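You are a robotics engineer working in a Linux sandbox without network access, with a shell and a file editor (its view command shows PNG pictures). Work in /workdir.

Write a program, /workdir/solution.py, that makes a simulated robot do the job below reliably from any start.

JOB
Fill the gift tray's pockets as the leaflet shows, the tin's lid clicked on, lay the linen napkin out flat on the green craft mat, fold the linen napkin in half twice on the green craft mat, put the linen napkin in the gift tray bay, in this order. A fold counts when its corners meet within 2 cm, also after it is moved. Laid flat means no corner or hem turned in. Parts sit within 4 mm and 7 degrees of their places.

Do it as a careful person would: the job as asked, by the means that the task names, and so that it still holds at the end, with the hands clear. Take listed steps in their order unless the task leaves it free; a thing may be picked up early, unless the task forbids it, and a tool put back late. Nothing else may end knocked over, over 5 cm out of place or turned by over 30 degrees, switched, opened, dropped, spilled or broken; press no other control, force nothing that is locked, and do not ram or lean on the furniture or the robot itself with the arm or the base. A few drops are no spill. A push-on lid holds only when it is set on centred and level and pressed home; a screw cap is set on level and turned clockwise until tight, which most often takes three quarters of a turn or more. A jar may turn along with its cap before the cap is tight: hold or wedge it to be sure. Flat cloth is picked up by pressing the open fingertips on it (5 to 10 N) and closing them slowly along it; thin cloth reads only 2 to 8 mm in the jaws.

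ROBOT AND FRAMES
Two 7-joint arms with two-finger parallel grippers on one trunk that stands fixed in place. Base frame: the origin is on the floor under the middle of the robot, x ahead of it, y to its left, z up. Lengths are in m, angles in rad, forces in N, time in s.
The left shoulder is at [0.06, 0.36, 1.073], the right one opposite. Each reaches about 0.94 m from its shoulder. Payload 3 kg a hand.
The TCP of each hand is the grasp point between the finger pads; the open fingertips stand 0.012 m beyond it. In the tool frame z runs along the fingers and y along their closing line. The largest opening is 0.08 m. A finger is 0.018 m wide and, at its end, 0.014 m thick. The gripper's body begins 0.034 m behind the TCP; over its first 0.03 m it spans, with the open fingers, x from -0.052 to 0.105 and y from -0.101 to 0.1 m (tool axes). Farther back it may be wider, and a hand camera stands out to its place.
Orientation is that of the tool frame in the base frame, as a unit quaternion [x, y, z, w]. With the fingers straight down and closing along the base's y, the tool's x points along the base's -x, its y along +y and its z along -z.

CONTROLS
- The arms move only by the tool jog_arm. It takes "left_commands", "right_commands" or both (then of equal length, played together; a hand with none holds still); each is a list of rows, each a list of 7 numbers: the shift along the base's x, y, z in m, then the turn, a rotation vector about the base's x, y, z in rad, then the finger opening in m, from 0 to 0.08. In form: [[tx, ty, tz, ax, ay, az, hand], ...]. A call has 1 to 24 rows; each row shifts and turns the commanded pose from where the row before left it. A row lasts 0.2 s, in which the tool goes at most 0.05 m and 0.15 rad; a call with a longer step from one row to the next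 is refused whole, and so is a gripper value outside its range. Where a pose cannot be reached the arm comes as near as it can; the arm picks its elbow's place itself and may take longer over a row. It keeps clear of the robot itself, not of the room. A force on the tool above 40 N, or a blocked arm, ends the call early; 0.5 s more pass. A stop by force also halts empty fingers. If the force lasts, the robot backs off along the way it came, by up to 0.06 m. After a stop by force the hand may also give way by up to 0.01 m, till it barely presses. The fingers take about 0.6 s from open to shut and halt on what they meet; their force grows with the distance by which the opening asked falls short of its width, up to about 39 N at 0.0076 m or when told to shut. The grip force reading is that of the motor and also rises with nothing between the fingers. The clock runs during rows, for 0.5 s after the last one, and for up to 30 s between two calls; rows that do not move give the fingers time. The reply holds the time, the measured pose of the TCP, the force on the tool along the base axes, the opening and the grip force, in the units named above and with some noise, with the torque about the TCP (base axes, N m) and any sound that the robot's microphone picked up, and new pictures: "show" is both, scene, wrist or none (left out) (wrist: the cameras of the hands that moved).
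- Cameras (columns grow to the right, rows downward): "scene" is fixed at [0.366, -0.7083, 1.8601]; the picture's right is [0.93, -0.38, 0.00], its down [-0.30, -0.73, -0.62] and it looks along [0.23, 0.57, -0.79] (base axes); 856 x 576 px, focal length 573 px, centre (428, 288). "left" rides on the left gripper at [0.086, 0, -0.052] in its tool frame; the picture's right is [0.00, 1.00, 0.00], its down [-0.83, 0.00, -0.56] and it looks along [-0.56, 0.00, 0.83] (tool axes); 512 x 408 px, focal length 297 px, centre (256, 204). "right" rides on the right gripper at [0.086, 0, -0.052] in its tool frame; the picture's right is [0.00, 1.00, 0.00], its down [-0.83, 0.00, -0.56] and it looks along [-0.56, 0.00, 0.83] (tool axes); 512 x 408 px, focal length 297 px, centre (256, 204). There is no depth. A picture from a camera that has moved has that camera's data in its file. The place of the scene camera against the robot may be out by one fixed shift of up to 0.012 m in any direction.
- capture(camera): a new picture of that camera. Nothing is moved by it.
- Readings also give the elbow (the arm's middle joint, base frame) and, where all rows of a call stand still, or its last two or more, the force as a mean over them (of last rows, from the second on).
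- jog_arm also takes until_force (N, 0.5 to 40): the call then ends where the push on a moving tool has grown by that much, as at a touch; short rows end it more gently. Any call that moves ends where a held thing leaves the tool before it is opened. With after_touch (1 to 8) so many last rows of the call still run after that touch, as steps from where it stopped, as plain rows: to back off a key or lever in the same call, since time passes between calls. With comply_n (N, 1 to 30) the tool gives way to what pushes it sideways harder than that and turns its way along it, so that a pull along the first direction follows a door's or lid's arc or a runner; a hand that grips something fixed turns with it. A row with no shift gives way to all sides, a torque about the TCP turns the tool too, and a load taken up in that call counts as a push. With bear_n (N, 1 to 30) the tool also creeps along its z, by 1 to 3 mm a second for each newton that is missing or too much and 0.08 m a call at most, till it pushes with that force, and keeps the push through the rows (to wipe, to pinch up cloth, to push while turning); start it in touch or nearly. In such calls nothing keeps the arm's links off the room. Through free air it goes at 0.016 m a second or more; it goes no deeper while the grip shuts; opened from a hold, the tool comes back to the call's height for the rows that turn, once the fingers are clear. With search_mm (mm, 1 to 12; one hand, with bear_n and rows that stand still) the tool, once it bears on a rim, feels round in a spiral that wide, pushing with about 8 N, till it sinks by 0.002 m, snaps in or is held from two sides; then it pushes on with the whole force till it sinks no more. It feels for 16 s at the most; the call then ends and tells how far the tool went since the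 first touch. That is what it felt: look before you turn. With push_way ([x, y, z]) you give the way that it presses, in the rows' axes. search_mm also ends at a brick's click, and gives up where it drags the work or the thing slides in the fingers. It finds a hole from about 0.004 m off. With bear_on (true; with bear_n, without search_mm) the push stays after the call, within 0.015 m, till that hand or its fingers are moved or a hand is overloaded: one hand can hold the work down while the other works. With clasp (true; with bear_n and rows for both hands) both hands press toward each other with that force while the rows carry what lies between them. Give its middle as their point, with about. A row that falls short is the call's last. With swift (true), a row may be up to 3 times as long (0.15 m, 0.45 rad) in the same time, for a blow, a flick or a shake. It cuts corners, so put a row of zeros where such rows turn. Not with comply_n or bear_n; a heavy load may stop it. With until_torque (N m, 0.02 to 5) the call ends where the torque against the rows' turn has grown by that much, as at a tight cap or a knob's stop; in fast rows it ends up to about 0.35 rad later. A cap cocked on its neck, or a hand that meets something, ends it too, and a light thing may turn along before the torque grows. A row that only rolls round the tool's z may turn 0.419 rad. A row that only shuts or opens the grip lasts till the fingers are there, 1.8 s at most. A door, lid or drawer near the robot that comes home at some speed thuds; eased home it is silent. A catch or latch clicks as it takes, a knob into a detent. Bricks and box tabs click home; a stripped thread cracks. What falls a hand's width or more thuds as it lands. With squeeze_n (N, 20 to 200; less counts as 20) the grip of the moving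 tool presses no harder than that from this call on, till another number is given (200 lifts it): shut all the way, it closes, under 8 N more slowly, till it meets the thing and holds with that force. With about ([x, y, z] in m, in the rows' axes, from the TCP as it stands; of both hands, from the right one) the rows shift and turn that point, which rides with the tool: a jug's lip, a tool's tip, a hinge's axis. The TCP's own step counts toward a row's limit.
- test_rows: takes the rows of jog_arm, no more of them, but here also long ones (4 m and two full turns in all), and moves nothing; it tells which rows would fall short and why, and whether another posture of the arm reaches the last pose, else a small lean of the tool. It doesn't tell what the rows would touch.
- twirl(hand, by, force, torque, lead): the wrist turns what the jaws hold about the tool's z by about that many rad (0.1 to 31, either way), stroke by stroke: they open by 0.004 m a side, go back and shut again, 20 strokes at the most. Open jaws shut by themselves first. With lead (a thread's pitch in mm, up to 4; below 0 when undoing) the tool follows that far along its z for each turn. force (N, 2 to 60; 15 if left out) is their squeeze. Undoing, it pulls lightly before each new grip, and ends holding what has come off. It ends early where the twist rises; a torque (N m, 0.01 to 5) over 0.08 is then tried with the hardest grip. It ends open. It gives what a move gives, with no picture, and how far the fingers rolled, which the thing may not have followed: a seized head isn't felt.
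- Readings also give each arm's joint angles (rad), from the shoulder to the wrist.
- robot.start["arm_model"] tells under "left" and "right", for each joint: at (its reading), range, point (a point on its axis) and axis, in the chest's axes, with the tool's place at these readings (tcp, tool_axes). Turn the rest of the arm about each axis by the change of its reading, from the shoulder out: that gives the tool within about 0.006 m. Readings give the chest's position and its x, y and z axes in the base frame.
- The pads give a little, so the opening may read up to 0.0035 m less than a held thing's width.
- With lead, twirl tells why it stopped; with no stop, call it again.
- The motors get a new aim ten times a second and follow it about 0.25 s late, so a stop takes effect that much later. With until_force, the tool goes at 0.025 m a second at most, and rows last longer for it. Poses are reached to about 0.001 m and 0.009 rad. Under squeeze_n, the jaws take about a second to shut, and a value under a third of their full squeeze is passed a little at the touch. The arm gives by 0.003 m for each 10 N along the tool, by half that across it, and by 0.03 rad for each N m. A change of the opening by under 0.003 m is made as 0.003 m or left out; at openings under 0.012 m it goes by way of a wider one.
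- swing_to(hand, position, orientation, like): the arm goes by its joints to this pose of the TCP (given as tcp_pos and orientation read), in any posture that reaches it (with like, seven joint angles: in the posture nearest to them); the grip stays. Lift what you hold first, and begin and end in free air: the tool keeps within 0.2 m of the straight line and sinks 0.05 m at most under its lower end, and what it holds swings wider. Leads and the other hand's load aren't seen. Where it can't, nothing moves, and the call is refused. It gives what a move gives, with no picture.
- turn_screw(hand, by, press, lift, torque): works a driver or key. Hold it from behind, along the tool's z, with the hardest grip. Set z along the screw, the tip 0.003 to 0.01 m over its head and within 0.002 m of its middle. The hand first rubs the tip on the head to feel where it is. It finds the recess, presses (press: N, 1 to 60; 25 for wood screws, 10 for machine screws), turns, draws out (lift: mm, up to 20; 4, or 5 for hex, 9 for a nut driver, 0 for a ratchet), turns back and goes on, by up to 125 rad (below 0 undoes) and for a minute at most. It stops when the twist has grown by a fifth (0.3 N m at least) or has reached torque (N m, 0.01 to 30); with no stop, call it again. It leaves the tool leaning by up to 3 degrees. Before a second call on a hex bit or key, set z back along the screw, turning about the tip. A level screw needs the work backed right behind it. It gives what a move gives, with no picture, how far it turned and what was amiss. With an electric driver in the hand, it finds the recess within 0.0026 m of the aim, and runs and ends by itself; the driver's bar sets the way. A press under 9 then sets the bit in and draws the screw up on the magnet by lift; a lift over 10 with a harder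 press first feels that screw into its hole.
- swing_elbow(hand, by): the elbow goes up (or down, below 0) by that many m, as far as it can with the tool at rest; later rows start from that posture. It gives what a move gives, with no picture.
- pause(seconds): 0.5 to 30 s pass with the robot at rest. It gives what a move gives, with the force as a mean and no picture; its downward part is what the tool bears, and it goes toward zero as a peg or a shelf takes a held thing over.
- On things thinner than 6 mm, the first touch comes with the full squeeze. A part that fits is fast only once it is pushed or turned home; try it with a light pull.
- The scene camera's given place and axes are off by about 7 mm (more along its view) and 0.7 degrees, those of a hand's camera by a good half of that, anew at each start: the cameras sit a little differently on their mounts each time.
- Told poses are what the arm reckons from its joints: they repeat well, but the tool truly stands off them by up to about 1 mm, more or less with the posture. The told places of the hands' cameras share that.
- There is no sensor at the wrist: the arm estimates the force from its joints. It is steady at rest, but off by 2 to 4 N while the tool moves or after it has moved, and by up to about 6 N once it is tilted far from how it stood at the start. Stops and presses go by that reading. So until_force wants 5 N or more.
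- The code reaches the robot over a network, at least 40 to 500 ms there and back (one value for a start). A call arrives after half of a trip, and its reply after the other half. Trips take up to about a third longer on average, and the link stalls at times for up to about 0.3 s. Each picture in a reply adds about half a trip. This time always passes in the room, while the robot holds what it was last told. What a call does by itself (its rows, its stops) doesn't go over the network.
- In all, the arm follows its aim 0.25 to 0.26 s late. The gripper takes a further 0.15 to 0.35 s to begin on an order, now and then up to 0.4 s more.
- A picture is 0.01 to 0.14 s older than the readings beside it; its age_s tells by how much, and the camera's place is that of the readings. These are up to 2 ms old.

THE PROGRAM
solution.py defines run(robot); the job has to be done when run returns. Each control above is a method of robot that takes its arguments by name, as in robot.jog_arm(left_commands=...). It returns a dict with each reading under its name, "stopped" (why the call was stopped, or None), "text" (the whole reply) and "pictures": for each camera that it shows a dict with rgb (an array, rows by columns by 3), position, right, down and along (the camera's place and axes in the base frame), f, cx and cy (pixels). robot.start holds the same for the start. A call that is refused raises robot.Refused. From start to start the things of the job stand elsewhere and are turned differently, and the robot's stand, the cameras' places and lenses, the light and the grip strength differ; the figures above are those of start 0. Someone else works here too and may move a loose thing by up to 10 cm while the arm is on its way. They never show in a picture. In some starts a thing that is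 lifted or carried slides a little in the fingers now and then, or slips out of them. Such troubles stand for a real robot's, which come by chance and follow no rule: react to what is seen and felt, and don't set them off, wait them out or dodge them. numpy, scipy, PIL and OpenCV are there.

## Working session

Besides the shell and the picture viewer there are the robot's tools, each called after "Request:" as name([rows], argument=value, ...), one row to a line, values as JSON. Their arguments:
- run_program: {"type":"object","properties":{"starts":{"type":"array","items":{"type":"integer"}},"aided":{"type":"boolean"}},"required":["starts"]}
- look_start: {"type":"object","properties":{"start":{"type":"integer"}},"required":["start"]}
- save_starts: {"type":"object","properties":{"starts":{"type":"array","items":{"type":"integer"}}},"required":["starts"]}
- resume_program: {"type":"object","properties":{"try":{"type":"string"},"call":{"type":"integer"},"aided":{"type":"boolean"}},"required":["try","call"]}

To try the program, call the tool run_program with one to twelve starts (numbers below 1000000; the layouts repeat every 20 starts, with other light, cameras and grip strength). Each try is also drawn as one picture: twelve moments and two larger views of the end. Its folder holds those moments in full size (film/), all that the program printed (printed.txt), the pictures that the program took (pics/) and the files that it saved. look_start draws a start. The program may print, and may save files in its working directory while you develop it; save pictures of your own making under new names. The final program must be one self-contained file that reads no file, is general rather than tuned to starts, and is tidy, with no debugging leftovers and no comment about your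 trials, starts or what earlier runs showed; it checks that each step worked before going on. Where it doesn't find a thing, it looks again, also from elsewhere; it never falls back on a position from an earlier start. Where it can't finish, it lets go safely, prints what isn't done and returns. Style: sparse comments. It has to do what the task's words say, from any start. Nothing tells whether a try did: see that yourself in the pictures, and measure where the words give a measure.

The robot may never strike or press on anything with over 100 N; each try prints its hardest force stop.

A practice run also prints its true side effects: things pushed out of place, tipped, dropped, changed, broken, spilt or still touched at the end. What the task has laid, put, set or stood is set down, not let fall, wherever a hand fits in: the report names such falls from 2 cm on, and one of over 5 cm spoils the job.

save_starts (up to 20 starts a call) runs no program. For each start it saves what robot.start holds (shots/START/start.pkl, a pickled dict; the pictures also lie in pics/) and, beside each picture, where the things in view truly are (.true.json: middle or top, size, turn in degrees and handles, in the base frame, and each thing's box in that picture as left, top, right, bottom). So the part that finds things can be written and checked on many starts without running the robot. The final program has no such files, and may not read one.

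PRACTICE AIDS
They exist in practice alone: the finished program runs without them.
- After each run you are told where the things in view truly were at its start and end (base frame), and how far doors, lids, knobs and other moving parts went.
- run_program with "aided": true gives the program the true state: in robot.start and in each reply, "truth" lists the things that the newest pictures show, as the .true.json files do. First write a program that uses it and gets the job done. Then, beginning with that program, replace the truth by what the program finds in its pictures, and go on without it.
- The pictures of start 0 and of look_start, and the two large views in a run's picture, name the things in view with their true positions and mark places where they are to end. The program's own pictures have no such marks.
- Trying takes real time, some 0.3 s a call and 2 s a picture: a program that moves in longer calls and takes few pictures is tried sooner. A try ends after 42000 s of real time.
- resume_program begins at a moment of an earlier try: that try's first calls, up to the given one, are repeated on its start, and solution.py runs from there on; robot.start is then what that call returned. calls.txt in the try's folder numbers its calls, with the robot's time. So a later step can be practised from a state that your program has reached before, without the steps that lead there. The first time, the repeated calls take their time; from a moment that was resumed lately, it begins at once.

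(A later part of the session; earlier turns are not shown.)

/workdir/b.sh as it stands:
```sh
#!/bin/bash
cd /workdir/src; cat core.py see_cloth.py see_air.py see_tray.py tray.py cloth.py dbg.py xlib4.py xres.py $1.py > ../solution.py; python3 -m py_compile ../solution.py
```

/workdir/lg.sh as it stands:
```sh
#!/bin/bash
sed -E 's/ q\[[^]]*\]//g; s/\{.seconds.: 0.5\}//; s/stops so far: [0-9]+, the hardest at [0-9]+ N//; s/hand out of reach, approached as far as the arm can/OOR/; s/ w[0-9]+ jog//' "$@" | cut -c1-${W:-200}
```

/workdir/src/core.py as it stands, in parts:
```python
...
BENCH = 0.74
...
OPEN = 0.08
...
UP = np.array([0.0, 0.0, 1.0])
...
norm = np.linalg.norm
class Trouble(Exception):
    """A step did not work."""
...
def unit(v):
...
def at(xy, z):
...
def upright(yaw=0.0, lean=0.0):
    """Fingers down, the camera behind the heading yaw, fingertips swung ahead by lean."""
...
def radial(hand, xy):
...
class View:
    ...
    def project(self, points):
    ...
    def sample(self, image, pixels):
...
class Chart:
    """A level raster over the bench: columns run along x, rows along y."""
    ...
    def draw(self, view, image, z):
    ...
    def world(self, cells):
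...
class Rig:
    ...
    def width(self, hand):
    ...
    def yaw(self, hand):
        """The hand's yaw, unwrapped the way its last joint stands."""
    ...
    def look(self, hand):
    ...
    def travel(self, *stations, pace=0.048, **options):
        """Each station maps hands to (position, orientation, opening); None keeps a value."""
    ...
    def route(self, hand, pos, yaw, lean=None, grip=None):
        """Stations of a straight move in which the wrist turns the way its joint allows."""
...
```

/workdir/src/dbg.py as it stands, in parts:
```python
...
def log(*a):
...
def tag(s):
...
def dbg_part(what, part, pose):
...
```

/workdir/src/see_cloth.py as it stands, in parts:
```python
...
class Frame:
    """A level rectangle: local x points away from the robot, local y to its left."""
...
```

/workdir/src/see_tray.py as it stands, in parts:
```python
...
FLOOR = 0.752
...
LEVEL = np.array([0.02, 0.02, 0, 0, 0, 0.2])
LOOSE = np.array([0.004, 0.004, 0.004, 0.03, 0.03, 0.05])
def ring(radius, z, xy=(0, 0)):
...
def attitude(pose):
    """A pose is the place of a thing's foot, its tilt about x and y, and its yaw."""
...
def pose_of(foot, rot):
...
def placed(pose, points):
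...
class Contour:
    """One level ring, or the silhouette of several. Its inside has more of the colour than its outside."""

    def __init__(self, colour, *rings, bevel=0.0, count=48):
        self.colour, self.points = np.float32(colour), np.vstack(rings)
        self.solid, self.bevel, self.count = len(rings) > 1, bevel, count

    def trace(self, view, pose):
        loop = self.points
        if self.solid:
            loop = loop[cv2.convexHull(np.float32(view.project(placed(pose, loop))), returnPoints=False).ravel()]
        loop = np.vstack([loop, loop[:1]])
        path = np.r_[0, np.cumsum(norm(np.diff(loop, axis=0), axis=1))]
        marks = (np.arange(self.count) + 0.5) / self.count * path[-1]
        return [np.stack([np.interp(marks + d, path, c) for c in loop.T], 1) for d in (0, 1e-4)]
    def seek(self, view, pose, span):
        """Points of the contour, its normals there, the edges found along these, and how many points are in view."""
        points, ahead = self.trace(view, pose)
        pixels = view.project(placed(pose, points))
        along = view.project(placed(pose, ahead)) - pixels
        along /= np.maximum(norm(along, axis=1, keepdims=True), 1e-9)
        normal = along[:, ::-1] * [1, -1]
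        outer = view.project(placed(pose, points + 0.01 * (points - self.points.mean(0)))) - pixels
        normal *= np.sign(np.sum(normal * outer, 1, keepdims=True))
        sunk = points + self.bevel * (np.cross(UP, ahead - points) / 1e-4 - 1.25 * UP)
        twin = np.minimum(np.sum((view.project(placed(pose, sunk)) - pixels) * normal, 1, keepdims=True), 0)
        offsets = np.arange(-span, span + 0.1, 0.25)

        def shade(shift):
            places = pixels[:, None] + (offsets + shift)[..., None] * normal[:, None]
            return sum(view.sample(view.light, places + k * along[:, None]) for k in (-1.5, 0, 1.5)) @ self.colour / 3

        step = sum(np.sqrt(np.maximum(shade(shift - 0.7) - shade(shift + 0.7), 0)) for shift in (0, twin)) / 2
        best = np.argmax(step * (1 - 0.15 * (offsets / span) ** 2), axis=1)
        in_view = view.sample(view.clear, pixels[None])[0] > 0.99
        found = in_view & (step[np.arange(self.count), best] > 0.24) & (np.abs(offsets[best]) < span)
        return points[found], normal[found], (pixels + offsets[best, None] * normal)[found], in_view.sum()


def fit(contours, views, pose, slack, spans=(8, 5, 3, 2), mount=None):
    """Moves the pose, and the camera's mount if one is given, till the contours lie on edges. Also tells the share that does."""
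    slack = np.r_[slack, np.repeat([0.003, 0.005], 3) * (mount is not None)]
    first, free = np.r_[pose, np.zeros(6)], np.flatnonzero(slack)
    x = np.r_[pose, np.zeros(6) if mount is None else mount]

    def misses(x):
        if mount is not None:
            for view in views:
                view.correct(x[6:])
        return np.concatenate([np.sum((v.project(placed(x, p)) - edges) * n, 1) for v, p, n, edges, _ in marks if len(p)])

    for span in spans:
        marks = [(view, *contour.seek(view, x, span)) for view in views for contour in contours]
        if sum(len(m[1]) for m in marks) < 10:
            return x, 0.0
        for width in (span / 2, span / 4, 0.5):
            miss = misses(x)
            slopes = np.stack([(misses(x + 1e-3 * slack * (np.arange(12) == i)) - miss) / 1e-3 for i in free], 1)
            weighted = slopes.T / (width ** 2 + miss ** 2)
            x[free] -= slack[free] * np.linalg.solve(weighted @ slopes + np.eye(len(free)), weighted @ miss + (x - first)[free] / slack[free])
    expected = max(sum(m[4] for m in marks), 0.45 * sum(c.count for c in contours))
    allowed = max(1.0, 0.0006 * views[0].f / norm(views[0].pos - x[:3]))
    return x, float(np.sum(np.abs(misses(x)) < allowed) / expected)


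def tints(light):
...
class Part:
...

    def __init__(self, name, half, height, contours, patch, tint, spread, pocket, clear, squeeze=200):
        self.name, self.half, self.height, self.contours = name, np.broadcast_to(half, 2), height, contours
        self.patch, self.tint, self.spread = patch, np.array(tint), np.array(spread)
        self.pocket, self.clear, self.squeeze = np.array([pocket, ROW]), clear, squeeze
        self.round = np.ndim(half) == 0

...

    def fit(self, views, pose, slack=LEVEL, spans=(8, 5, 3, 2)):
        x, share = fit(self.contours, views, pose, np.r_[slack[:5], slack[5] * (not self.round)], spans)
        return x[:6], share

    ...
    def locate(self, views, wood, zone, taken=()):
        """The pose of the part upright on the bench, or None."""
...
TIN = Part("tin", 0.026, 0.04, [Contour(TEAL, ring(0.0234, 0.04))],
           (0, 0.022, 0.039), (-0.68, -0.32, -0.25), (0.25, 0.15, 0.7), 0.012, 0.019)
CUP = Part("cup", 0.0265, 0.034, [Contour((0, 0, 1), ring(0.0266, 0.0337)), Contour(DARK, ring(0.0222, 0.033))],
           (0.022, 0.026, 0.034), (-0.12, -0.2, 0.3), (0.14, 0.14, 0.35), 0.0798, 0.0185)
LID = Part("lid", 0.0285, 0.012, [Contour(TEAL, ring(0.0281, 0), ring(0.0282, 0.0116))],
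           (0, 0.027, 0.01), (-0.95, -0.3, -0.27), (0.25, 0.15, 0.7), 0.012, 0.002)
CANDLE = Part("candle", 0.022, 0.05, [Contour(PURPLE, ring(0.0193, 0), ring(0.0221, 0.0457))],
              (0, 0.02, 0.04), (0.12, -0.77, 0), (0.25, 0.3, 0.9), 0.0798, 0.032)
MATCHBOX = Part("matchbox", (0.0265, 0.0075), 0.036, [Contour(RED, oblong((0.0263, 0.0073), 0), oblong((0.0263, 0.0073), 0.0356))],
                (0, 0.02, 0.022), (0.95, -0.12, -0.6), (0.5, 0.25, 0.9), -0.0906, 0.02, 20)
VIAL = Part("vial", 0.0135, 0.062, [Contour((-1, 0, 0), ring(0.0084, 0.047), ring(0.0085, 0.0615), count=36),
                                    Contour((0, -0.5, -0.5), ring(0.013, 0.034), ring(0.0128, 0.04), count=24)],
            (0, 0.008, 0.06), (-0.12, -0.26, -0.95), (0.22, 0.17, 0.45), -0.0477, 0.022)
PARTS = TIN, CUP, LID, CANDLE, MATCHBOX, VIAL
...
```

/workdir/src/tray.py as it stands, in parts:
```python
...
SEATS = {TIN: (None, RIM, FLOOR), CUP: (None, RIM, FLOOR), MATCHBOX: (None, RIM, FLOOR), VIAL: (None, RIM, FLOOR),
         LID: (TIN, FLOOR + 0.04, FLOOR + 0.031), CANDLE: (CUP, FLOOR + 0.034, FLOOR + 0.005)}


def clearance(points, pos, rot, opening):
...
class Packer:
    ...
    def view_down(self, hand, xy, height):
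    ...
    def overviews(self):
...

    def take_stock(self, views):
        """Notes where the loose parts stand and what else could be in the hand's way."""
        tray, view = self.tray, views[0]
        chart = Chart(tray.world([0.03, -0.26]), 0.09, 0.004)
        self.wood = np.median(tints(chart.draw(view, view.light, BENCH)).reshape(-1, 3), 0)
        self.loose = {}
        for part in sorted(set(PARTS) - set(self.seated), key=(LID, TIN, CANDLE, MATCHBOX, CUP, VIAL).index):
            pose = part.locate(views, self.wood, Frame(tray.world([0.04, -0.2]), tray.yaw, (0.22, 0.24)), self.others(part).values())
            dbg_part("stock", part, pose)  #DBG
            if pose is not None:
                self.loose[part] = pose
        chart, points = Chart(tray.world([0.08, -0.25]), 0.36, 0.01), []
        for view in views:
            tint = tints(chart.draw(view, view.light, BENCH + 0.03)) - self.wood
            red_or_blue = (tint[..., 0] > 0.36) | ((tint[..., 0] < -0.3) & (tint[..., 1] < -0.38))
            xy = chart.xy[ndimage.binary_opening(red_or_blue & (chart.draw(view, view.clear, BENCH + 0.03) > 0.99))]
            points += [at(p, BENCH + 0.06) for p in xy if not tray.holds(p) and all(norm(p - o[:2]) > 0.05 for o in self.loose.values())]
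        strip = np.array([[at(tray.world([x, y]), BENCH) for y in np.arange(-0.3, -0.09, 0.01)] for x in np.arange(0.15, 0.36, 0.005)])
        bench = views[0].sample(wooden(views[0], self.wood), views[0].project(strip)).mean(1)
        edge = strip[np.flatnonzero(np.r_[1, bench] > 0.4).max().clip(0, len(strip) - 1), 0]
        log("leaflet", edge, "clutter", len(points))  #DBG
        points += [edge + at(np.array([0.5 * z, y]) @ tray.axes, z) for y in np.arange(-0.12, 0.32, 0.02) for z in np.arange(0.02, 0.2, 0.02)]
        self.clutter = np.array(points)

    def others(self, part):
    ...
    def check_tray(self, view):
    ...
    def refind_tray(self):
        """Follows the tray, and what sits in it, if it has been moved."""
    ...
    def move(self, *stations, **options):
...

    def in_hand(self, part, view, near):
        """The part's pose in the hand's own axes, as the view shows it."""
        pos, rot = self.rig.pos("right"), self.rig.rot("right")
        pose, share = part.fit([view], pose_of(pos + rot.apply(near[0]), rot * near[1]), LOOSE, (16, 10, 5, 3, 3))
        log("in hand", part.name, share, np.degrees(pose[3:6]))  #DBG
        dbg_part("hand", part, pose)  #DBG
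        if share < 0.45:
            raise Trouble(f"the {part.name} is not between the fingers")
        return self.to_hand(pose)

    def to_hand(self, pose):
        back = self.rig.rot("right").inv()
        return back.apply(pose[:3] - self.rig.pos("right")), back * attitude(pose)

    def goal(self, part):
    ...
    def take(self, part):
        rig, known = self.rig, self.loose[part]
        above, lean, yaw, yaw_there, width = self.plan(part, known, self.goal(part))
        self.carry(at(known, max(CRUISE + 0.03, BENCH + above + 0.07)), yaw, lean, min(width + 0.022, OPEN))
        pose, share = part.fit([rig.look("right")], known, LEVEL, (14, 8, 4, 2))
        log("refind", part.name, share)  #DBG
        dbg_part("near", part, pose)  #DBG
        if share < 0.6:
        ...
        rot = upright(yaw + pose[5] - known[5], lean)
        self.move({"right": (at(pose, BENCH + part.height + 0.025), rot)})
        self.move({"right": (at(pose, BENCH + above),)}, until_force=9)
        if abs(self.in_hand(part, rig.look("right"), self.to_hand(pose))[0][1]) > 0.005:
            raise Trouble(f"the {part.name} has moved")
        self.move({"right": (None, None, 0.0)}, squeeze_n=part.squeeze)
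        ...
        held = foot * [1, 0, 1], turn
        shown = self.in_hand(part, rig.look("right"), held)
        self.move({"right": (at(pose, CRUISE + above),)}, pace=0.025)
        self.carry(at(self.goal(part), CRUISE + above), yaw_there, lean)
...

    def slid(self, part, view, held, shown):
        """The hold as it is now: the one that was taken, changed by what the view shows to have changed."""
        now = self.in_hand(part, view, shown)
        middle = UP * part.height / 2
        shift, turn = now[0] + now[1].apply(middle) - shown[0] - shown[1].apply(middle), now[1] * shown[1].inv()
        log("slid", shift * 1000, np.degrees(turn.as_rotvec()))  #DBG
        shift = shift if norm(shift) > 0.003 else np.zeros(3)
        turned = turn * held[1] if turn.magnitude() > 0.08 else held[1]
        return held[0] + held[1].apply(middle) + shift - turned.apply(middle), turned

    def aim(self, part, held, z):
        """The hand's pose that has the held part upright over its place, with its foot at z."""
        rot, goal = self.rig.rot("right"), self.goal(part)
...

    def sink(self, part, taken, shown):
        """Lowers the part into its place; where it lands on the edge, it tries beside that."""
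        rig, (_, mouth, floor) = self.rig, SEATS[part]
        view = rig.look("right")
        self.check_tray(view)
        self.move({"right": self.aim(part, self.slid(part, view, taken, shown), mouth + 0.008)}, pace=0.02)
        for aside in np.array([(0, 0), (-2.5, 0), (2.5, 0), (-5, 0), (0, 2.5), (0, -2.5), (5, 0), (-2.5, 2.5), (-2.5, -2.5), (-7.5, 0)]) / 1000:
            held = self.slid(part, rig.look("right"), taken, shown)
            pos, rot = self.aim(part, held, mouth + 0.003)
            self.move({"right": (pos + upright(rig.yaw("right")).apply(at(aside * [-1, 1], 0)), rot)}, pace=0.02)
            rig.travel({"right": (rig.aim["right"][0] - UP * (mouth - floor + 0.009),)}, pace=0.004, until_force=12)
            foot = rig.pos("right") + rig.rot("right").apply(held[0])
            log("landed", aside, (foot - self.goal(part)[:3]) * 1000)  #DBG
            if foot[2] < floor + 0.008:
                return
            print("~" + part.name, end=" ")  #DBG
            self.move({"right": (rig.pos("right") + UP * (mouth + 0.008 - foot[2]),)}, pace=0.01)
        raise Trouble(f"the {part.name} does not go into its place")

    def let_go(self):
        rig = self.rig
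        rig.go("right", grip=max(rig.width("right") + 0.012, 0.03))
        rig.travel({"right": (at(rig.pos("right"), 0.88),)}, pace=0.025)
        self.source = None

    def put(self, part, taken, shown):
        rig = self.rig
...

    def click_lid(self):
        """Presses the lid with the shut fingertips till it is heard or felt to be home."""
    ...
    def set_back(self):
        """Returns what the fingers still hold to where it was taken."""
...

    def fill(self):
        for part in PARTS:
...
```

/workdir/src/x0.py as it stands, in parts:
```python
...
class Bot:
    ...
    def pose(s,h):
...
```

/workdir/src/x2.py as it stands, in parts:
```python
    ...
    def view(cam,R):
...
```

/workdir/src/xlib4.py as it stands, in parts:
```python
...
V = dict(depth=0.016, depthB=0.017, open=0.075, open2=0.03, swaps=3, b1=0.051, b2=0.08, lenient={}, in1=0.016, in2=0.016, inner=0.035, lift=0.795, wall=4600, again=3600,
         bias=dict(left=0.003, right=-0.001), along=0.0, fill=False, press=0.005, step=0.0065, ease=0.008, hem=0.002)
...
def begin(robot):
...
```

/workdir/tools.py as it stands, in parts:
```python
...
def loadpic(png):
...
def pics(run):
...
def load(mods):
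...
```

View /workdir/v/a.png

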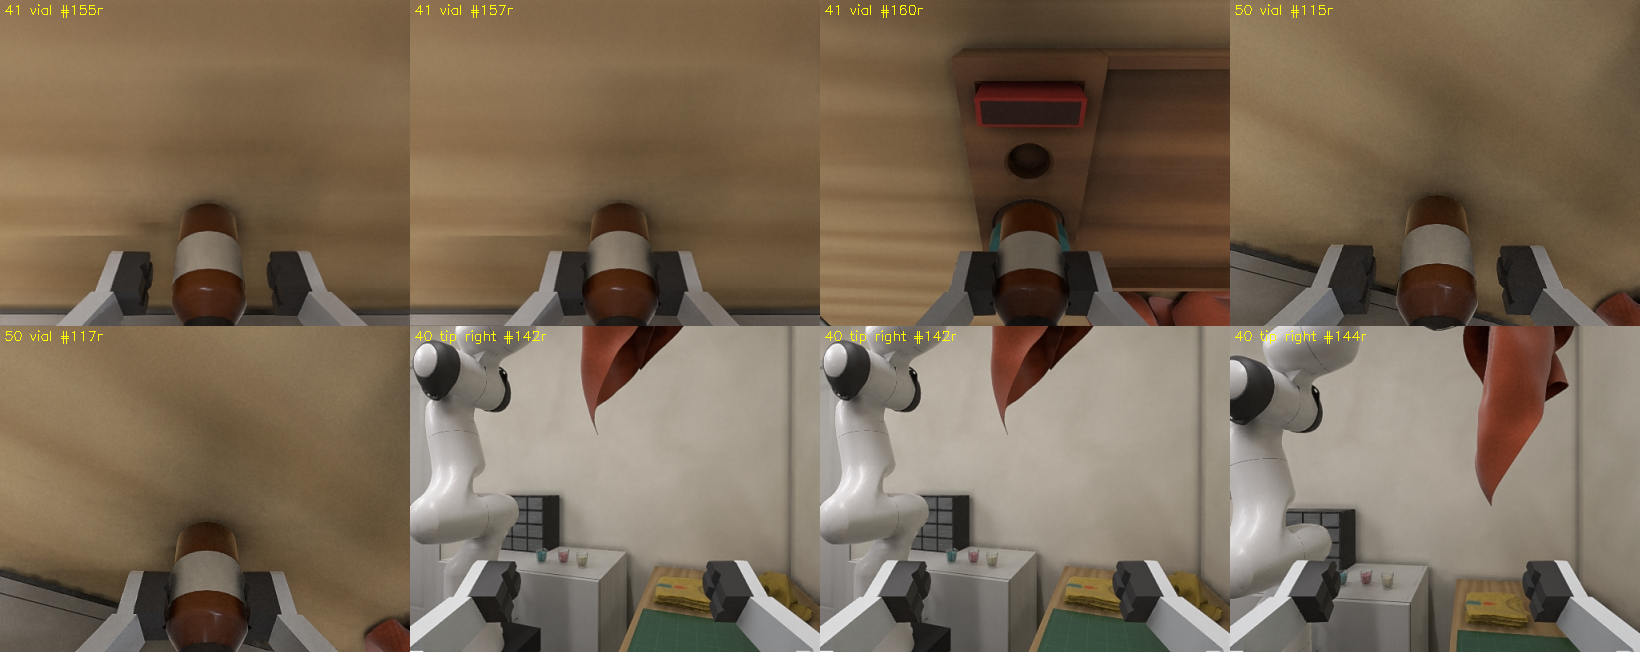

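```bash
cd /workdir; cat > an23.py <<'E'
from tools import *
G=load(['core','see_cloth','see_air','see_tray'])
import collections
res=[]
for r in sorted(glob.glob('runs/051_*')):
    for p in pics(r):
        if p['tag']!='vial' or p['cam']!='right': continue
        t=[t for t in p['truth'] or [] if t['name']=='sealed scent vial']
        s=p['state']
        if not t or np.linalg.norm(np.array(t[0]['centre'])-s['right_tcp_pos'])>0.012: continue
        v=G['View'](loadpic(p['file']),np.array(p['mount']),s['right_grip_width'])
        c=np.array(t[0]['centre']); d=G['unit'](np.r_[(v.pos-c)[:2],0])
        zs=np.arange(0.0,0.046,0.0002); pts=c+d*0.0135+np.outer(zs-0.031,[0,0,1])
        b=v.sample(v.light,v.project(pts)[None])[0][:,2]; g=np.gradient(b)
        res.append((zs[g.argmax()],zs[g.argmin()]))
        break
print(np.array(res)*1000, np.median(res,0))
E
python3 an23.py; grep -n -B12 -A6 "TROUBLE" runs/051_start48/log.txt | sed -n 1,40p | ./lg.sh
```

```text
[[16.6 33.2]
 [16.6 33.4]
 [17.2 34. ]
 [17.4 34. ]
 [15.8 32.8]
 [17.2 34.2]
 [16.6 33.4]
 [16.  32.8]
 [16.4 33. ]
 [17.  33.4]
 [17.6 33.6]] [0.0166 0.0334]
72-refind cup 0.9791666666666666
73-near cup err [0.2 0.2 0. ] true [0.778, -0.318, 0.757] [0.74, 0.774] tilt 0 
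74-41 t71.5  R [0.7778, -0.3173, 0.7986] F[-0.6, -0.2, -0.1] g0.0749 0.1N
75-42 t73.5 {'until_force': 9} R [0.7777, -0.3177, 0.7702] F[-0.7, 0.8, 0.1] g0.0749 0.2N
76-43 pic right
77-in hand cup 0.78125 [ 0.0829 -0.2562  0.    ]
78-hand cup err [ 0.2 -0.1 -0. ] true [0.778, -0.318, 0.757] [0.74, 0.774] tilt 0 
79-44 t76.1 {'squeeze_n': 200} R [0.7777, -0.3177, 0.7703] F[-0.7, 0.9, 0.4] g0.0522 30.0N
80-45 pic right
81-in hand cup 0.625 [ 0.1303 -0.1645  0.    ]
82-hand cup err [-0.2 -0.3  0.2] true [0.778, -0.317, 0.757] [0.74, 0.774] tilt 0 
83-46 t78.5  R [0.7771, -0.3177, 0.845] F[-0.8, -0.2, 0.4] g0.0 9.9N stopped in row 3 (right hand): the held thing left the tool; the commanded pose is now the measured one
84:TROUBLE a move ended early: stopped in row 3 (right hand): the held thing left the tool; the commanded pose is now the measured one
85-47 pic right
86-48 t80.6  R [0.7771, -0.3179, 0.845] F[-0.2, 1.0, 0.7] g0.0301 0.1N
87-49 t81.9  R [0.7769, -0.3181, 0.8801] F[-0.7, 0.2, -0.7] g0.0301 0.0N
88-50 t83.6  R [0.777, -0.3181, 0.8799] F[-0.9, 0.1, -0.7] g0.0797 0.1N
89-51 t86.2  R [0.6223, -0.1311, 1.1068] F[0.1, 0.3, 1.2] g0.0797 0.1N
90-52 pic right
--
418-249 t433.1  L [0.4753, 0.3813, 0.7804] F[1.4, -2.6, 0.3] g0.0019 29.6N R [0.4649, 0.0938, 0.7797] F[-0.1, 1.7, 1.2] g0.0022 30.2N
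419-250 pic left [[0.653, 0.018, 0.781], [0.539, 0.091, 0.744], [0.477, 0.393, 0.787], [0.467, 0.09, 0.788]] 0.39 0.793
420-251 pic right [[0.653, 0.018, 0.781], [0.539, 0.091, 0.744], [0.477, 0.393, 0.787], [0.467, 0.09, 0.788]] 0.39 0.793
421-252 t436.7  L [0.4751, 0.3816, 0.8595] F[2.0, 0.7, -1.1] g0.0397 0.0N R [0.4668, 0.0932, 0.8591] F[-0.5, 1.1, 0.0] g0.0403 0.1N
422-253 t440.3  R [0.3994, -0.4501, 1.0195] F[-1.3, 1.7, 0.7] g0.0403 0.0N
423-## o
424-254 t443.6  L [0.6063, 0.2608, 1.1043] F[0.8, 0.7, -0.3] g0.0797 0.1N
425-255 pic left [[0.654, 0.018, 0.781], [0.542, 0.087, 0.744], [0.484, 0.356, 0.743], [0.432, 0.067, 0.743]] 0.42 0.781
426-SHAPE o [228, 243, 421, 140] skew 37 dent 41.1 blunt [14, 40, 2, 40] area 0.426 at [26, -75] open 0.42 true [294, 230, 380, 0] 87 z [1, 39, 1, 1] top 39
427-256 t446.0  L [0.5148, 0.1367, 1.1332] F[1.4, -0.4, -0.6] g0.0797 0.0N
428-257 pic left [[0.654, 0.018, 0.781], [0.542, 0.087, 0.744], [0.484, 0.356, 0.743], [0.432, 0.067, 0.743]] 0.42 0.781
429-SHAPE o [331, 251, 373, 89] skew 94 dent 48.6 blunt [15, 19, 16, 26] area 0.414 at [-3, -52] open 0.42 true [294, 230, 380, 0] 87 z [1, 39, 1, 1] top 39
430:TROUBLE o the napkin does not lie flat
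431-258 t449.7  L [0.5158, 0.2563, 1.1329] F[2.0, -0.5, 0.3] g0.0499 0.1N
432-259 t451.8  R [0.3984, -0.5706, 1.0195] F[0.0, 0.8, 0.5] g0.0502 0.1N
433-260 t453.7  R [0.399, -0.4503, 1.0189] F[-0.4, 0.2, 0.9] g0.0502 0.1N
434-261 t455.8  L [0.6363, 0.4884, 1.151] F[1.2, -0.1, 0.3] g0.0499 0.0N
435-## o0
436-262 t458.5  L [0.6055, 0.2624, 1.1037] F[1.1, -0.1, 0.7] g0.0797 0.0N
```

```bash
cd /workdir; python3 - <<'E'
import glob,re,numpy as np,collections
D=collections.defaultdict(list)
for r in sorted(glob.glob('runs/051_*')):
    L=open(r+'/log.txt').read().splitlines(); tag=''; first=False
    for l in L:
        if l.startswith('## '): tag=l[3:]
        if l.startswith('tray ['): first=True
        if l.startswith('slid') and first:
            D[tag].append([float(x) for x in re.findall(r'-?\d+\.\d*',l)]); first=False
for k,v in D.items():
    v=np.array(v); print(k,len(v),np.abs(v).max(0).round(1),np.median(v,0).round(1))
E
grep -h "landed" runs/051_*/log.txt | awk '{print $2,$3,$4}' | sort | uniq -c | sort -rn | head -5; python3 an21.py '051*' | cut -c1-12,80-260
```

```text
tin 12 [2.7 1.2 2.2 0.9 1.1 0.1] [ 1.   0.4 -0.5 -0.5  0.2 -0. ]
cup 12 [3.3 1.4 2.6 1.5 1.6 0. ] [ 0.1  0.3 -0.5  0.  -0.6  0. ]
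lid 12 [4.7 0.7 1.1 0.7 4.  0.3] [ 0.4  0.2  0.3 -0.1 -1.8 -0. ]
candle 12 [0.6 0.7 1.2 1.  1.1 0.1] [ 0.   0.3  0.1 -0.  -0.1 -0. ]
matchbox 14 [0.8 1.2 3.1 0.7 1.2 2. ] [-0.1 -0.   0.7 -0.1  0.5  0. ]
vial 10 [0.9 0.6 0.9 1.1 2.1 0.1] [-0.   0.1 -0.3  0.2 -0.1  0. ]
     25 [0. 0.] [
     13 [-0.0025 0. ]
      2 [0.0025 0. ]
      2 [-0.005 0. ]
      2 [ 0. -0.0025]
start40 traytin -0.8,-0.1 cup -2.1,0.7 lid -1.3,-0.1 candle -0.8,-0.4 matchbox -1.3,-0.4 vial -1.2,0.2 
start41 traytin -0.5,1.1 cup -3.5,-0. lid -1.4,0.1 candle -0.7,0.4 matchbox -0.6,-3.2 vial None 
start43 traytin -0.,-0.9 cup -3.1,-2.7 lid -0.7,-2.7 candle -0.4,-0.5 matchbox -0.1,-2.9 vial 0.8,0.6 
start44 trayin 0.,1.6 cup -3.5,2.9 lid -2.9,1.6 candle -0.6,1.9 matchbox -3.1,2.5 vial 0.3,0.9 
start45 traytin -2.2,-1. cup -4.3,-0.2 lid -1.3,-0.7 candle -1.7,0. matchbox -1.7,-0.4 vial -0.1,-0.3 
start46 traytin -0.7,-0.3 cup -0.2,0.1 lid -0.9,0.4 candle -1.,-0.4 matchbox -0.9,-0.5 vial None 
start48 tray.5] | tin -0.2,-0.1 cup -1.1,0. lid -0.7,0.6 candle -0.9,0.6 matchbox -1.6,-0.5 vial -0.7,-0.5 
start49 tray -0.2,0.4 cup -1.9,0.4 lid -1.7,-0.6 candle -0.7,-0.5 matchbox 0.3,-2.5 vial -0.8,0.1 
start50 traytin -0.9,0.1 cup -1.8,-1.7 lid -0.7,-1. candle -1.4,-0.1 matchbox -2.8,-0. vial -0.1,-0. 
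start51 traytin -3.,-0.5 cup 0.,-0.7 lid -1.3,-0.5 candle -0.7,-0.2 matchbox -1.,-0.1 vial -1.3,-0.1 
start53 trayin 0.1,-0.1 cup -1.6,1. lid -0.2,0.4 candle -0.5,-0.1 matchbox 0.2,-1.7 vial 0.5,0.4 
start54 traytin -2.7,-0.5 cup -2.6,-0. lid -1.,-0.9 candle 0.1,-0.7 matchbox 1.6,-2.4 vial -1.1,-1.1 
```

```bash
cd /workdir; cp src/tray.py src/tray_v1.py; cp src/see_tray.py src/see_tray_v1.py; python3 - <<'E'
import re
p='src/see_tray.py'; s=open(p).read()
s=s.replace('''    """One level ring, or the silhouette of several. Its inside has more of the colour than its outside."""

    def __init__(self, colour, *rings, bevel=0.0, count=48):
        self.colour, self.points = np.float32(colour), np.vstack(rings)
        self.solid, self.bevel, self.count = len(rings) > 1, bevel, count
''','''    """One level ring, its near side, or the silhouette of several. Its inside has more of the colour than its outside."""

    def __init__(self, colour, *rings, bevel=0.0, count=48, near=False):
        self.colour, self.points = np.float32(colour), np.vstack(rings)
        self.solid, self.bevel, self.count, self.near = len(rings) > 1, bevel, count, near
''')
s=s.replace('''        in_view = view.sample(view.clear, pixels[None])[0] > 0.99
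''','''        in_view = view.sample(view.clear, pixels[None])[0] > 0.99
        if self.near:
            spokes = attitude(pose).apply(points - self.points.mean(0))
            in_view &= spokes @ unit(view.pos - placed(pose, self.points.mean(0))) > 0.35 * norm(spokes, axis=1)
''')
s=s.replace('''0.45 * sum(c.count for c in contours))''','''sum(c.count * (0.2 if c.near else 0.45) for c in contours))''')
s=s.replace('''    def __init__(self, name, half, height, contours, patch, tint, spread, pocket, clear, squeeze=200):
        self.name, self.half, self.height, self.contours = name, np.broadcast_to(half, 2), height, contours
''','''    def __init__(self, name, half, height, contours, patch, tint, spread, pocket, clear, squeeze=200, close_up=None):
        self.name, self.half, self.height = name, np.broadcast_to(half, 2), height
        self.contours, self.close_up = contours, close_up or contours
''')
s=s.replace('''    def fit(self, views, pose, slack=LEVEL, spans=(8, 5, 3, 2)):
        x, share = fit(self.contours, views,''','''    def fit(self, views, pose, slack=LEVEL, spans=(8, 5, 3, 2), held=False):
        x, share = fit(self.close_up if held else self.contours, views,''')
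s=s.replace('''(0.22, 0.17, 0.45), -0.0477, 0.022)''','''(0.22, 0.17, 0.45), -0.0477, 0.022,
            close_up=[Contour((0, k, k), ring(0.0135, z), count=72, near=True) for k, z in ((0.5, 0.0168), (-0.5, 0.0335))])''')
open(p,'w').write(s)
E
cat > an24.py <<'E'
from tools import *
G=load(['core','see_cloth','see_air','see_tray'])
from scipy.spatial.transform import Rotation as Rot
rng=np.random.default_rng(0); R=[]
for r in sorted(glob.glob('runs/051_*')):
    for p in pics(r):
        if p['tag']!='vial' or p['cam']!='right': continue
        t=[t for t in p['truth'] or [] if t['name']=='sealed scent vial']
        s=p['state']
        if not t or np.linalg.norm(np.array(t[0]['centre'])-s['right_tcp_pos'])>0.012: continue
        v=G['View'](loadpic(p['file']),np.array(p['mount']),s['right_grip_width'])
        c=np.array(t[0]['centre']); pose,share=G['VIAL'].fit([v],np.r_[c-[0,0,0.031]+rng.normal(0,0.0012,3),0,0,0],G['LOOSE'],(16,10,5,3,3),True)
        e=Rot.from_quat(s['right_orientation']).inv().apply(G['placed'](pose,[0,0,0.031])-c)*1000
        R.append(np.r_[e,np.degrees(pose[3:5]),share])
R=np.array(R); print(len(R)); print(np.quantile(R,[0,.1,.5,.9,1],axis=0).round(2))
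E
python3 an24.py
```

```text
67
[[-1.6  -0.89 -0.76 -0.7  -1.25  1.  ]
 [-0.95 -0.44 -0.44 -0.25 -0.69  1.  ]
 [-0.22  0.08 -0.03  0.09 -0.14  1.  ]
 [ 0.71  0.77  0.96  0.42  0.27  1.  ]
 [ 1.32  1.34  1.35  1.54  0.65  1.  ]]
```

```bash
cd /workdir; python3 - <<'E'
p='src/tray.py'; s=open(p).read()
a=s.index('    def take_stock(self, views):'); b=s.index('        chart, points = Chart(tray.world([0.08, -0.25])')
s=s[:a]+'''    def spot_parts(self, views):
        zone = Frame(self.tray.world([0.04, -0.22]), self.tray.yaw, (0.24, 0.28))
        for part in (LID, TIN, CANDLE, MATCHBOX, CUP, VIAL):
            if part not in self.loose | self.seated:
                pose = part.locate(views, self.wood, zone, self.others(part).values())
                dbg_part("stock", part, pose)  #DBG
                if pose is not None:
                    self.loose[part] = pose

    def take_stock(self, views):
        """Notes where the loose parts stand and what else could be in the hand's way."""
        tray, view = self.tray, views[0]
        chart = Chart(tray.world([0.03, -0.26]), 0.09, 0.004)
        self.wood = np.median(tints(chart.draw(view, view.light, BENCH)).reshape(-1, 3), 0)
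        self.loose = {}
        self.spot_parts(views)
        for xy in ([0.0, -0.48], [0.16, -0.36], [-0.04, -0.16], [0.18, -0.08]):
            if len(self.loose | self.seated) < len(PARTS):
                self.spot_parts([self.view_down("right", tray.world(xy), 0.32)])
'''+s[b:]
a=s.index('    def in_hand(self'); b=s.index('    def to_hand(self')
s=s[:a]+'''    def in_hand(self, part, view, near):
        """The part's pose in the hand's own axes, as the view shows it, or None."""
        pos, rot = self.rig.pos("right"), self.rig.rot("right")
        pose, share = part.fit([view], pose_of(pos + rot.apply(near[0]), rot * near[1]), LOOSE, (16, 10, 5, 3, 3), held=True)
        log("in hand", part.name, share, np.degrees(pose[3:6]))  #DBG
        dbg_part("hand", part, pose)  #DBG
        return self.to_hand(pose) if share > 0.45 else None

'''+s[b:]
s=s.replace('''until_force=9)
        if abs(self.in_hand(part, rig.look("right"), self.to_hand(pose))[0][1]) > 0.005:
            raise''','''until_force=12)
        between = self.in_hand(part, rig.look("right"), self.to_hand(pose))
        if between is None or abs(between[0][1]) > 0.005:
            raise''')
s=s.replace('''        shown = self.in_hand(part, rig.look("right"), held)
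''','''        shown = self.in_hand(part, rig.look("right"), held) or held
''')
a=s.index('    def slid(self'); b=s.index('    def aim(self')
s=s[:a]+'''    def slid(self, part, view, held, shown):
        """The hold as it is now: the one that was taken, changed by what the view clearly shows to have changed."""
        if self.rig.width("right") < 2 * part.half.min() - 0.005:
            raise Trouble(f"the {part.name} has slipped out")
        now, middle = self.in_hand(part, view, shown) or shown, UP * part.height / 2
        shift, turn = now[0] + now[1].apply(middle) - shown[0] - shown[1].apply(middle), now[1] * shown[1].inv()
        log("slid", shift * 1000, np.degrees(turn.as_rotvec()))  #DBG
        shift *= np.abs(shift) > [0.0055, np.inf, 0.003]
        turned = turn * held[1] if turn.magnitude() > 0.09 else held[1]
        return held[0] + held[1].apply(middle) + shift - turned.apply(middle), turned

'''+s[b:]
a=s.index('    def sink(self'); b=s.index('    def let_go(self')
s=s[:a]+'''    def sink(self, part, taken, shown):
        """Lowers the part into its place; where it lands on the edge, it tries beside that, then looks again from above."""
        rig, (_, mouth, floor) = self.rig, SEATS[part]
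        above = rig.aim["right"]
        for asides in BESIDE:
            view = rig.look("right")
            self.check_tray(view)
            held = self.slid(part, view, taken, shown)
            pos, rot = self.aim(part, held, mouth + 0.005)
            self.move({"right": (at(pos, above[0][2]), rot)})
            for aside in asides:
                start = pos + upright(rig.yaw("right")).apply(at(aside, 0))
                self.move({"right": (start,)}, pace=0.02)
                rig.travel({"right": (start - UP * (mouth - floor + 0.011),)}, pace=0.004, until_force=12)
                foot = rig.pos("right") + rig.rot("right").apply(held[0])
                log("landed", aside, (foot - self.goal(part)[:3]) * 1000)  #DBG
                if foot[2] < floor + 0.008 and rig.width("right") > 0.005:
                    return
                print("~" + part.name, end=" ")  #DBG
                self.move({"right": (at(rig.pos("right"), start[2]),)}, pace=0.01)
            self.move({"right": above}, pace=0.025)
        raise Trouble(f"the {part.name} does not go into its place")

'''+s[b:]
s=s.replace('''         LID: (TIN, FLOOR + 0.04, FLOOR + 0.031), CANDLE: (CUP, FLOOR + 0.034, FLOOR + 0.005)}
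''','''         LID: (TIN, FLOOR + 0.04, FLOOR + 0.031), CANDLE: (CUP, FLOOR + 0.034, FLOOR + 0.005)}
BESIDE = 0.0025 * np.array([[(0, 0), (1, 0), (-1, 0), (0, 1), (0, -1)], [(0, 0), (2, 0), (-2, 0), (1, 1), (1, -1)], [(-1, 1), (-1, -1), (0, 2), (0, -2), (3, 0)]])
''')
open(p,'w').write(s)
E
grep -h "landed" runs/051_*/log.txt | sed -E 's/\[ +/[/g' | awk '{print $NF}' | tr -d ']' | sort -n | awk '{printf "%d ", $1}'; echo; grep -h -A1 "^## lid" -A60 runs/051_start40/log.txt | grep -E "landed|pressed|seated|until_force" | ./lg.sh | head -12
```

```text
-1 0 0 0 0 0 0 0 0 0 0 0 0 0 0 0 0 0 0 0 0 0 0 0 0 0 0 0 0 0 0 0 0 0 0 0 0 0 0 0 0 0 0 0 0 0 0 0 0 0 0 0 0 0 0 0 0 0 1 1 1 1 1 1 1 1 2 2 3 3 4 4 5 8 12 12 12 13 14 14 15 15 16 16 17 17 17 17 17 17 17 17 18 18 18 18 21 
59 t81.0 {'until_force': 9} R [0.4788, -0.4337, 0.7556] F[-1.0, 1.4, 2.7] g0.0792 0.2N
69 t92.1 {'until_force': 12} R [0.5779, -0.1925, 0.8001] F[-1.4, 0.8, 3.2] g0.0561 34.0N stopped in row 5 (right hand): the force on the tool changed by as much as was asked; the commanded pose now li
landed [0. 0.] [ 0.3327 -0.1258  1.5008]
70 t94.4 {'until_force': 25} R [0.5787, -0.1925, 0.7986] F[-2.2, 1.8, 5.4] g0.0558 33.4N heard: snap stopped in row 8 (right hand): the force on the tool changed by as much as was asked; the commanded
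seated lid 0.83 [-1.7369  1.0015  0.    ]
seated lid err [0.2 0.5 0. ] true [0.576, -0.192, 0.789] [0.783, 0.795] tilt 0 
75 t102.8 {'until_force': 32} R [0.5788, -0.1924, 0.8074] F[-0.2, 0.0, 4.6] g0.0 26.7N stopped in row 14 (right hand): the force on the tool changed by as much as was asked; the commanded pose now lie
pressed 0.00039999999999996635 heard: snap
80 t109.2 {'until_force': 9} R [0.7448, -0.2254, 0.7828] F[-1.0, 0.6, 1.3] g0.0657 0.1N
```

```bash
cd /workdir; grep -h "^seated" runs/051_*/log.txt | grep -v err | awk '{a[$2]=a[$2]" "$3} END{for(k in a) print k, a[k]}'; grep -h "^tray \[" runs/051_*/log.txt | awk '{print $NF}' | sort -n | head -8 | tr '\n' ' '; grep -h "^refind" runs/051_*/log.txt | sort -k3 -n | head -5;  grep -h "^in hand" runs/051_*/log.txt | grep -v vial | sort -k4 -n | head -8 | cut -c1-40
```

```text
tin  1.0 1.0 1.0 1.0 1.0 1.0 1.0 1.0 1.0 0.96 1.0 1.0
lid  0.83 0.73 0.94 0.85 0.88 0.73 0.65 0.77 0.96 0.85 0.9 0.83
candle  0.67 0.71 0.69 0.69 0.69 0.67 0.71 0.69 0.69 0.67 0.71 0.69
cup  0.96 0.98 0.93 0.84 0.98 0.91 0.95 0.93 0.98 0.95 0.97 0.93
vial  0.85 0.8 0.75 0.88 0.8 0.88 0.85 0.8 0.83 0.85
matchbox  0.52 0.6 0.52 0.42 0.44 0.54 0.46 0.56 0.52 0.48 0.5 0.5
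0.31 0.34 0.34 0.34 0.37 0.37 0.38 0.38 refind lid 0.7291666666666666
refind lid 0.8333333333333334
refind lid 0.8333333333333334
refind candle 0.8541666666666666
refind matchbox 0.875
in hand tin 0.0 [0. 0. 0.]
in hand tin 0.4629629629629629 [  0.4304
in hand cup 0.47619047619047616 [ 0.0352
in hand cup 0.5079365079365079 [ 0.4446 
in hand cup 0.5092592592592592 [ -0.6965
in hand tin 0.5092592592592592 [  0.1918
in hand tin 0.5092592592592592 [0.0954 0
in hand cup 0.5178571428571429 [  0.1456
```

```bash
cd /workdir; python3 - <<'E'
p='src/tray.py'; s=open(p).read()
s=s.replace("if share > 0.45 else None","if share > 0.35 else None")
s=s.replace('''                if foot[2] < floor + 0.008 and rig.width("right") > 0.005:
''','''                if foot[2] < floor + 0.008 or rig.width("right") < 0.005:
''')
a=s.index('    def put(self'); b=s.index('    def click_lid(self')
s=s[:a]+'''    def sits(self, part, least):
        """Whether the camera, from above the part's place, shows it there."""
        pose, share = part.fit([self.rig.look("right")], self.goal(part), [0.003, 0.003, 0, 0, 0, 0.1])
        log("seated", part.name, round(share, 2), (pose - self.goal(part))[[0, 1, 5]] * 1000)  #DBG
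        dbg_part("seated", part, pose)  #DBG
        if share > least and norm(pose[:2] - self.goal(part)[:2]) < 0.007:
            self.seated[part] = pose
            self.loose.pop(part, None)
        return part in self.seated

    def put(self, part, taken, shown):
        rig = self.rig
        self.sink(part, taken, shown)
        if part is LID:
            rig.travel({"right": (rig.pos("right") - UP * 0.02,)}, pace=0.002, until_force=25)
        self.let_go()
        if not self.sits(part, 0.25):
            raise Trouble(f"the {part.name} is not in its place")

'''+s[b:]
a=s.index('    def fill(self')
s=s[:a]+'''    def recover(self, part):
        """Frees the hand and looks afresh. A part that is nowhere on the bench may have dropped into its place."""
        self.set_back()
        self.refind_tray()
        self.take_stock(self.overviews())
        if part not in self.loose:
            xy = self.goal(part)[:2]
            self.rig.travel(*self.rig.route("right", at(xy, 0.9), radial("right", xy) + 0.6, grip=OPEN))
            self.sits(part, 0.4)

    def fill(self):
        for part in PARTS:
            for _ in range(6):
                tag(part.name)  #DBG
                try:
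                    if part not in self.loose:
                        raise Trouble(f"the {part.name} was not found")
                    self.put(part, *self.take(part))
                except Trouble as trouble:
                    log("TROUBLE", trouble); print("!", part.name, str(trouble)[-70:-45] if "early" in str(trouble) else str(trouble)[-14:], end="; ")  #DBG
                    self.rig.look("right")  #DBG
                    self.recover(part)
                if part in self.seated:
                    break
            else:
                raise Trouble(f"the {part.name} could not be put in its place")
            if part is LID:
                self.click_lid()
'''
s=s.replace('''                if pose is not None:
                    self.loose[part] = pose
''','''                if pose is not None and norm(pose[:2] - self.tray.world(part.pocket)) > 0.015:
                    self.loose[part] = pose
''')
open(p,'w').write(s)
E
cat > src/x29.py <<'E'
@guarded
def run(robot):
    V.update(fill=True); log(V)
    begin(robot)
E
./b.sh x29
```

```text
(no output)
```

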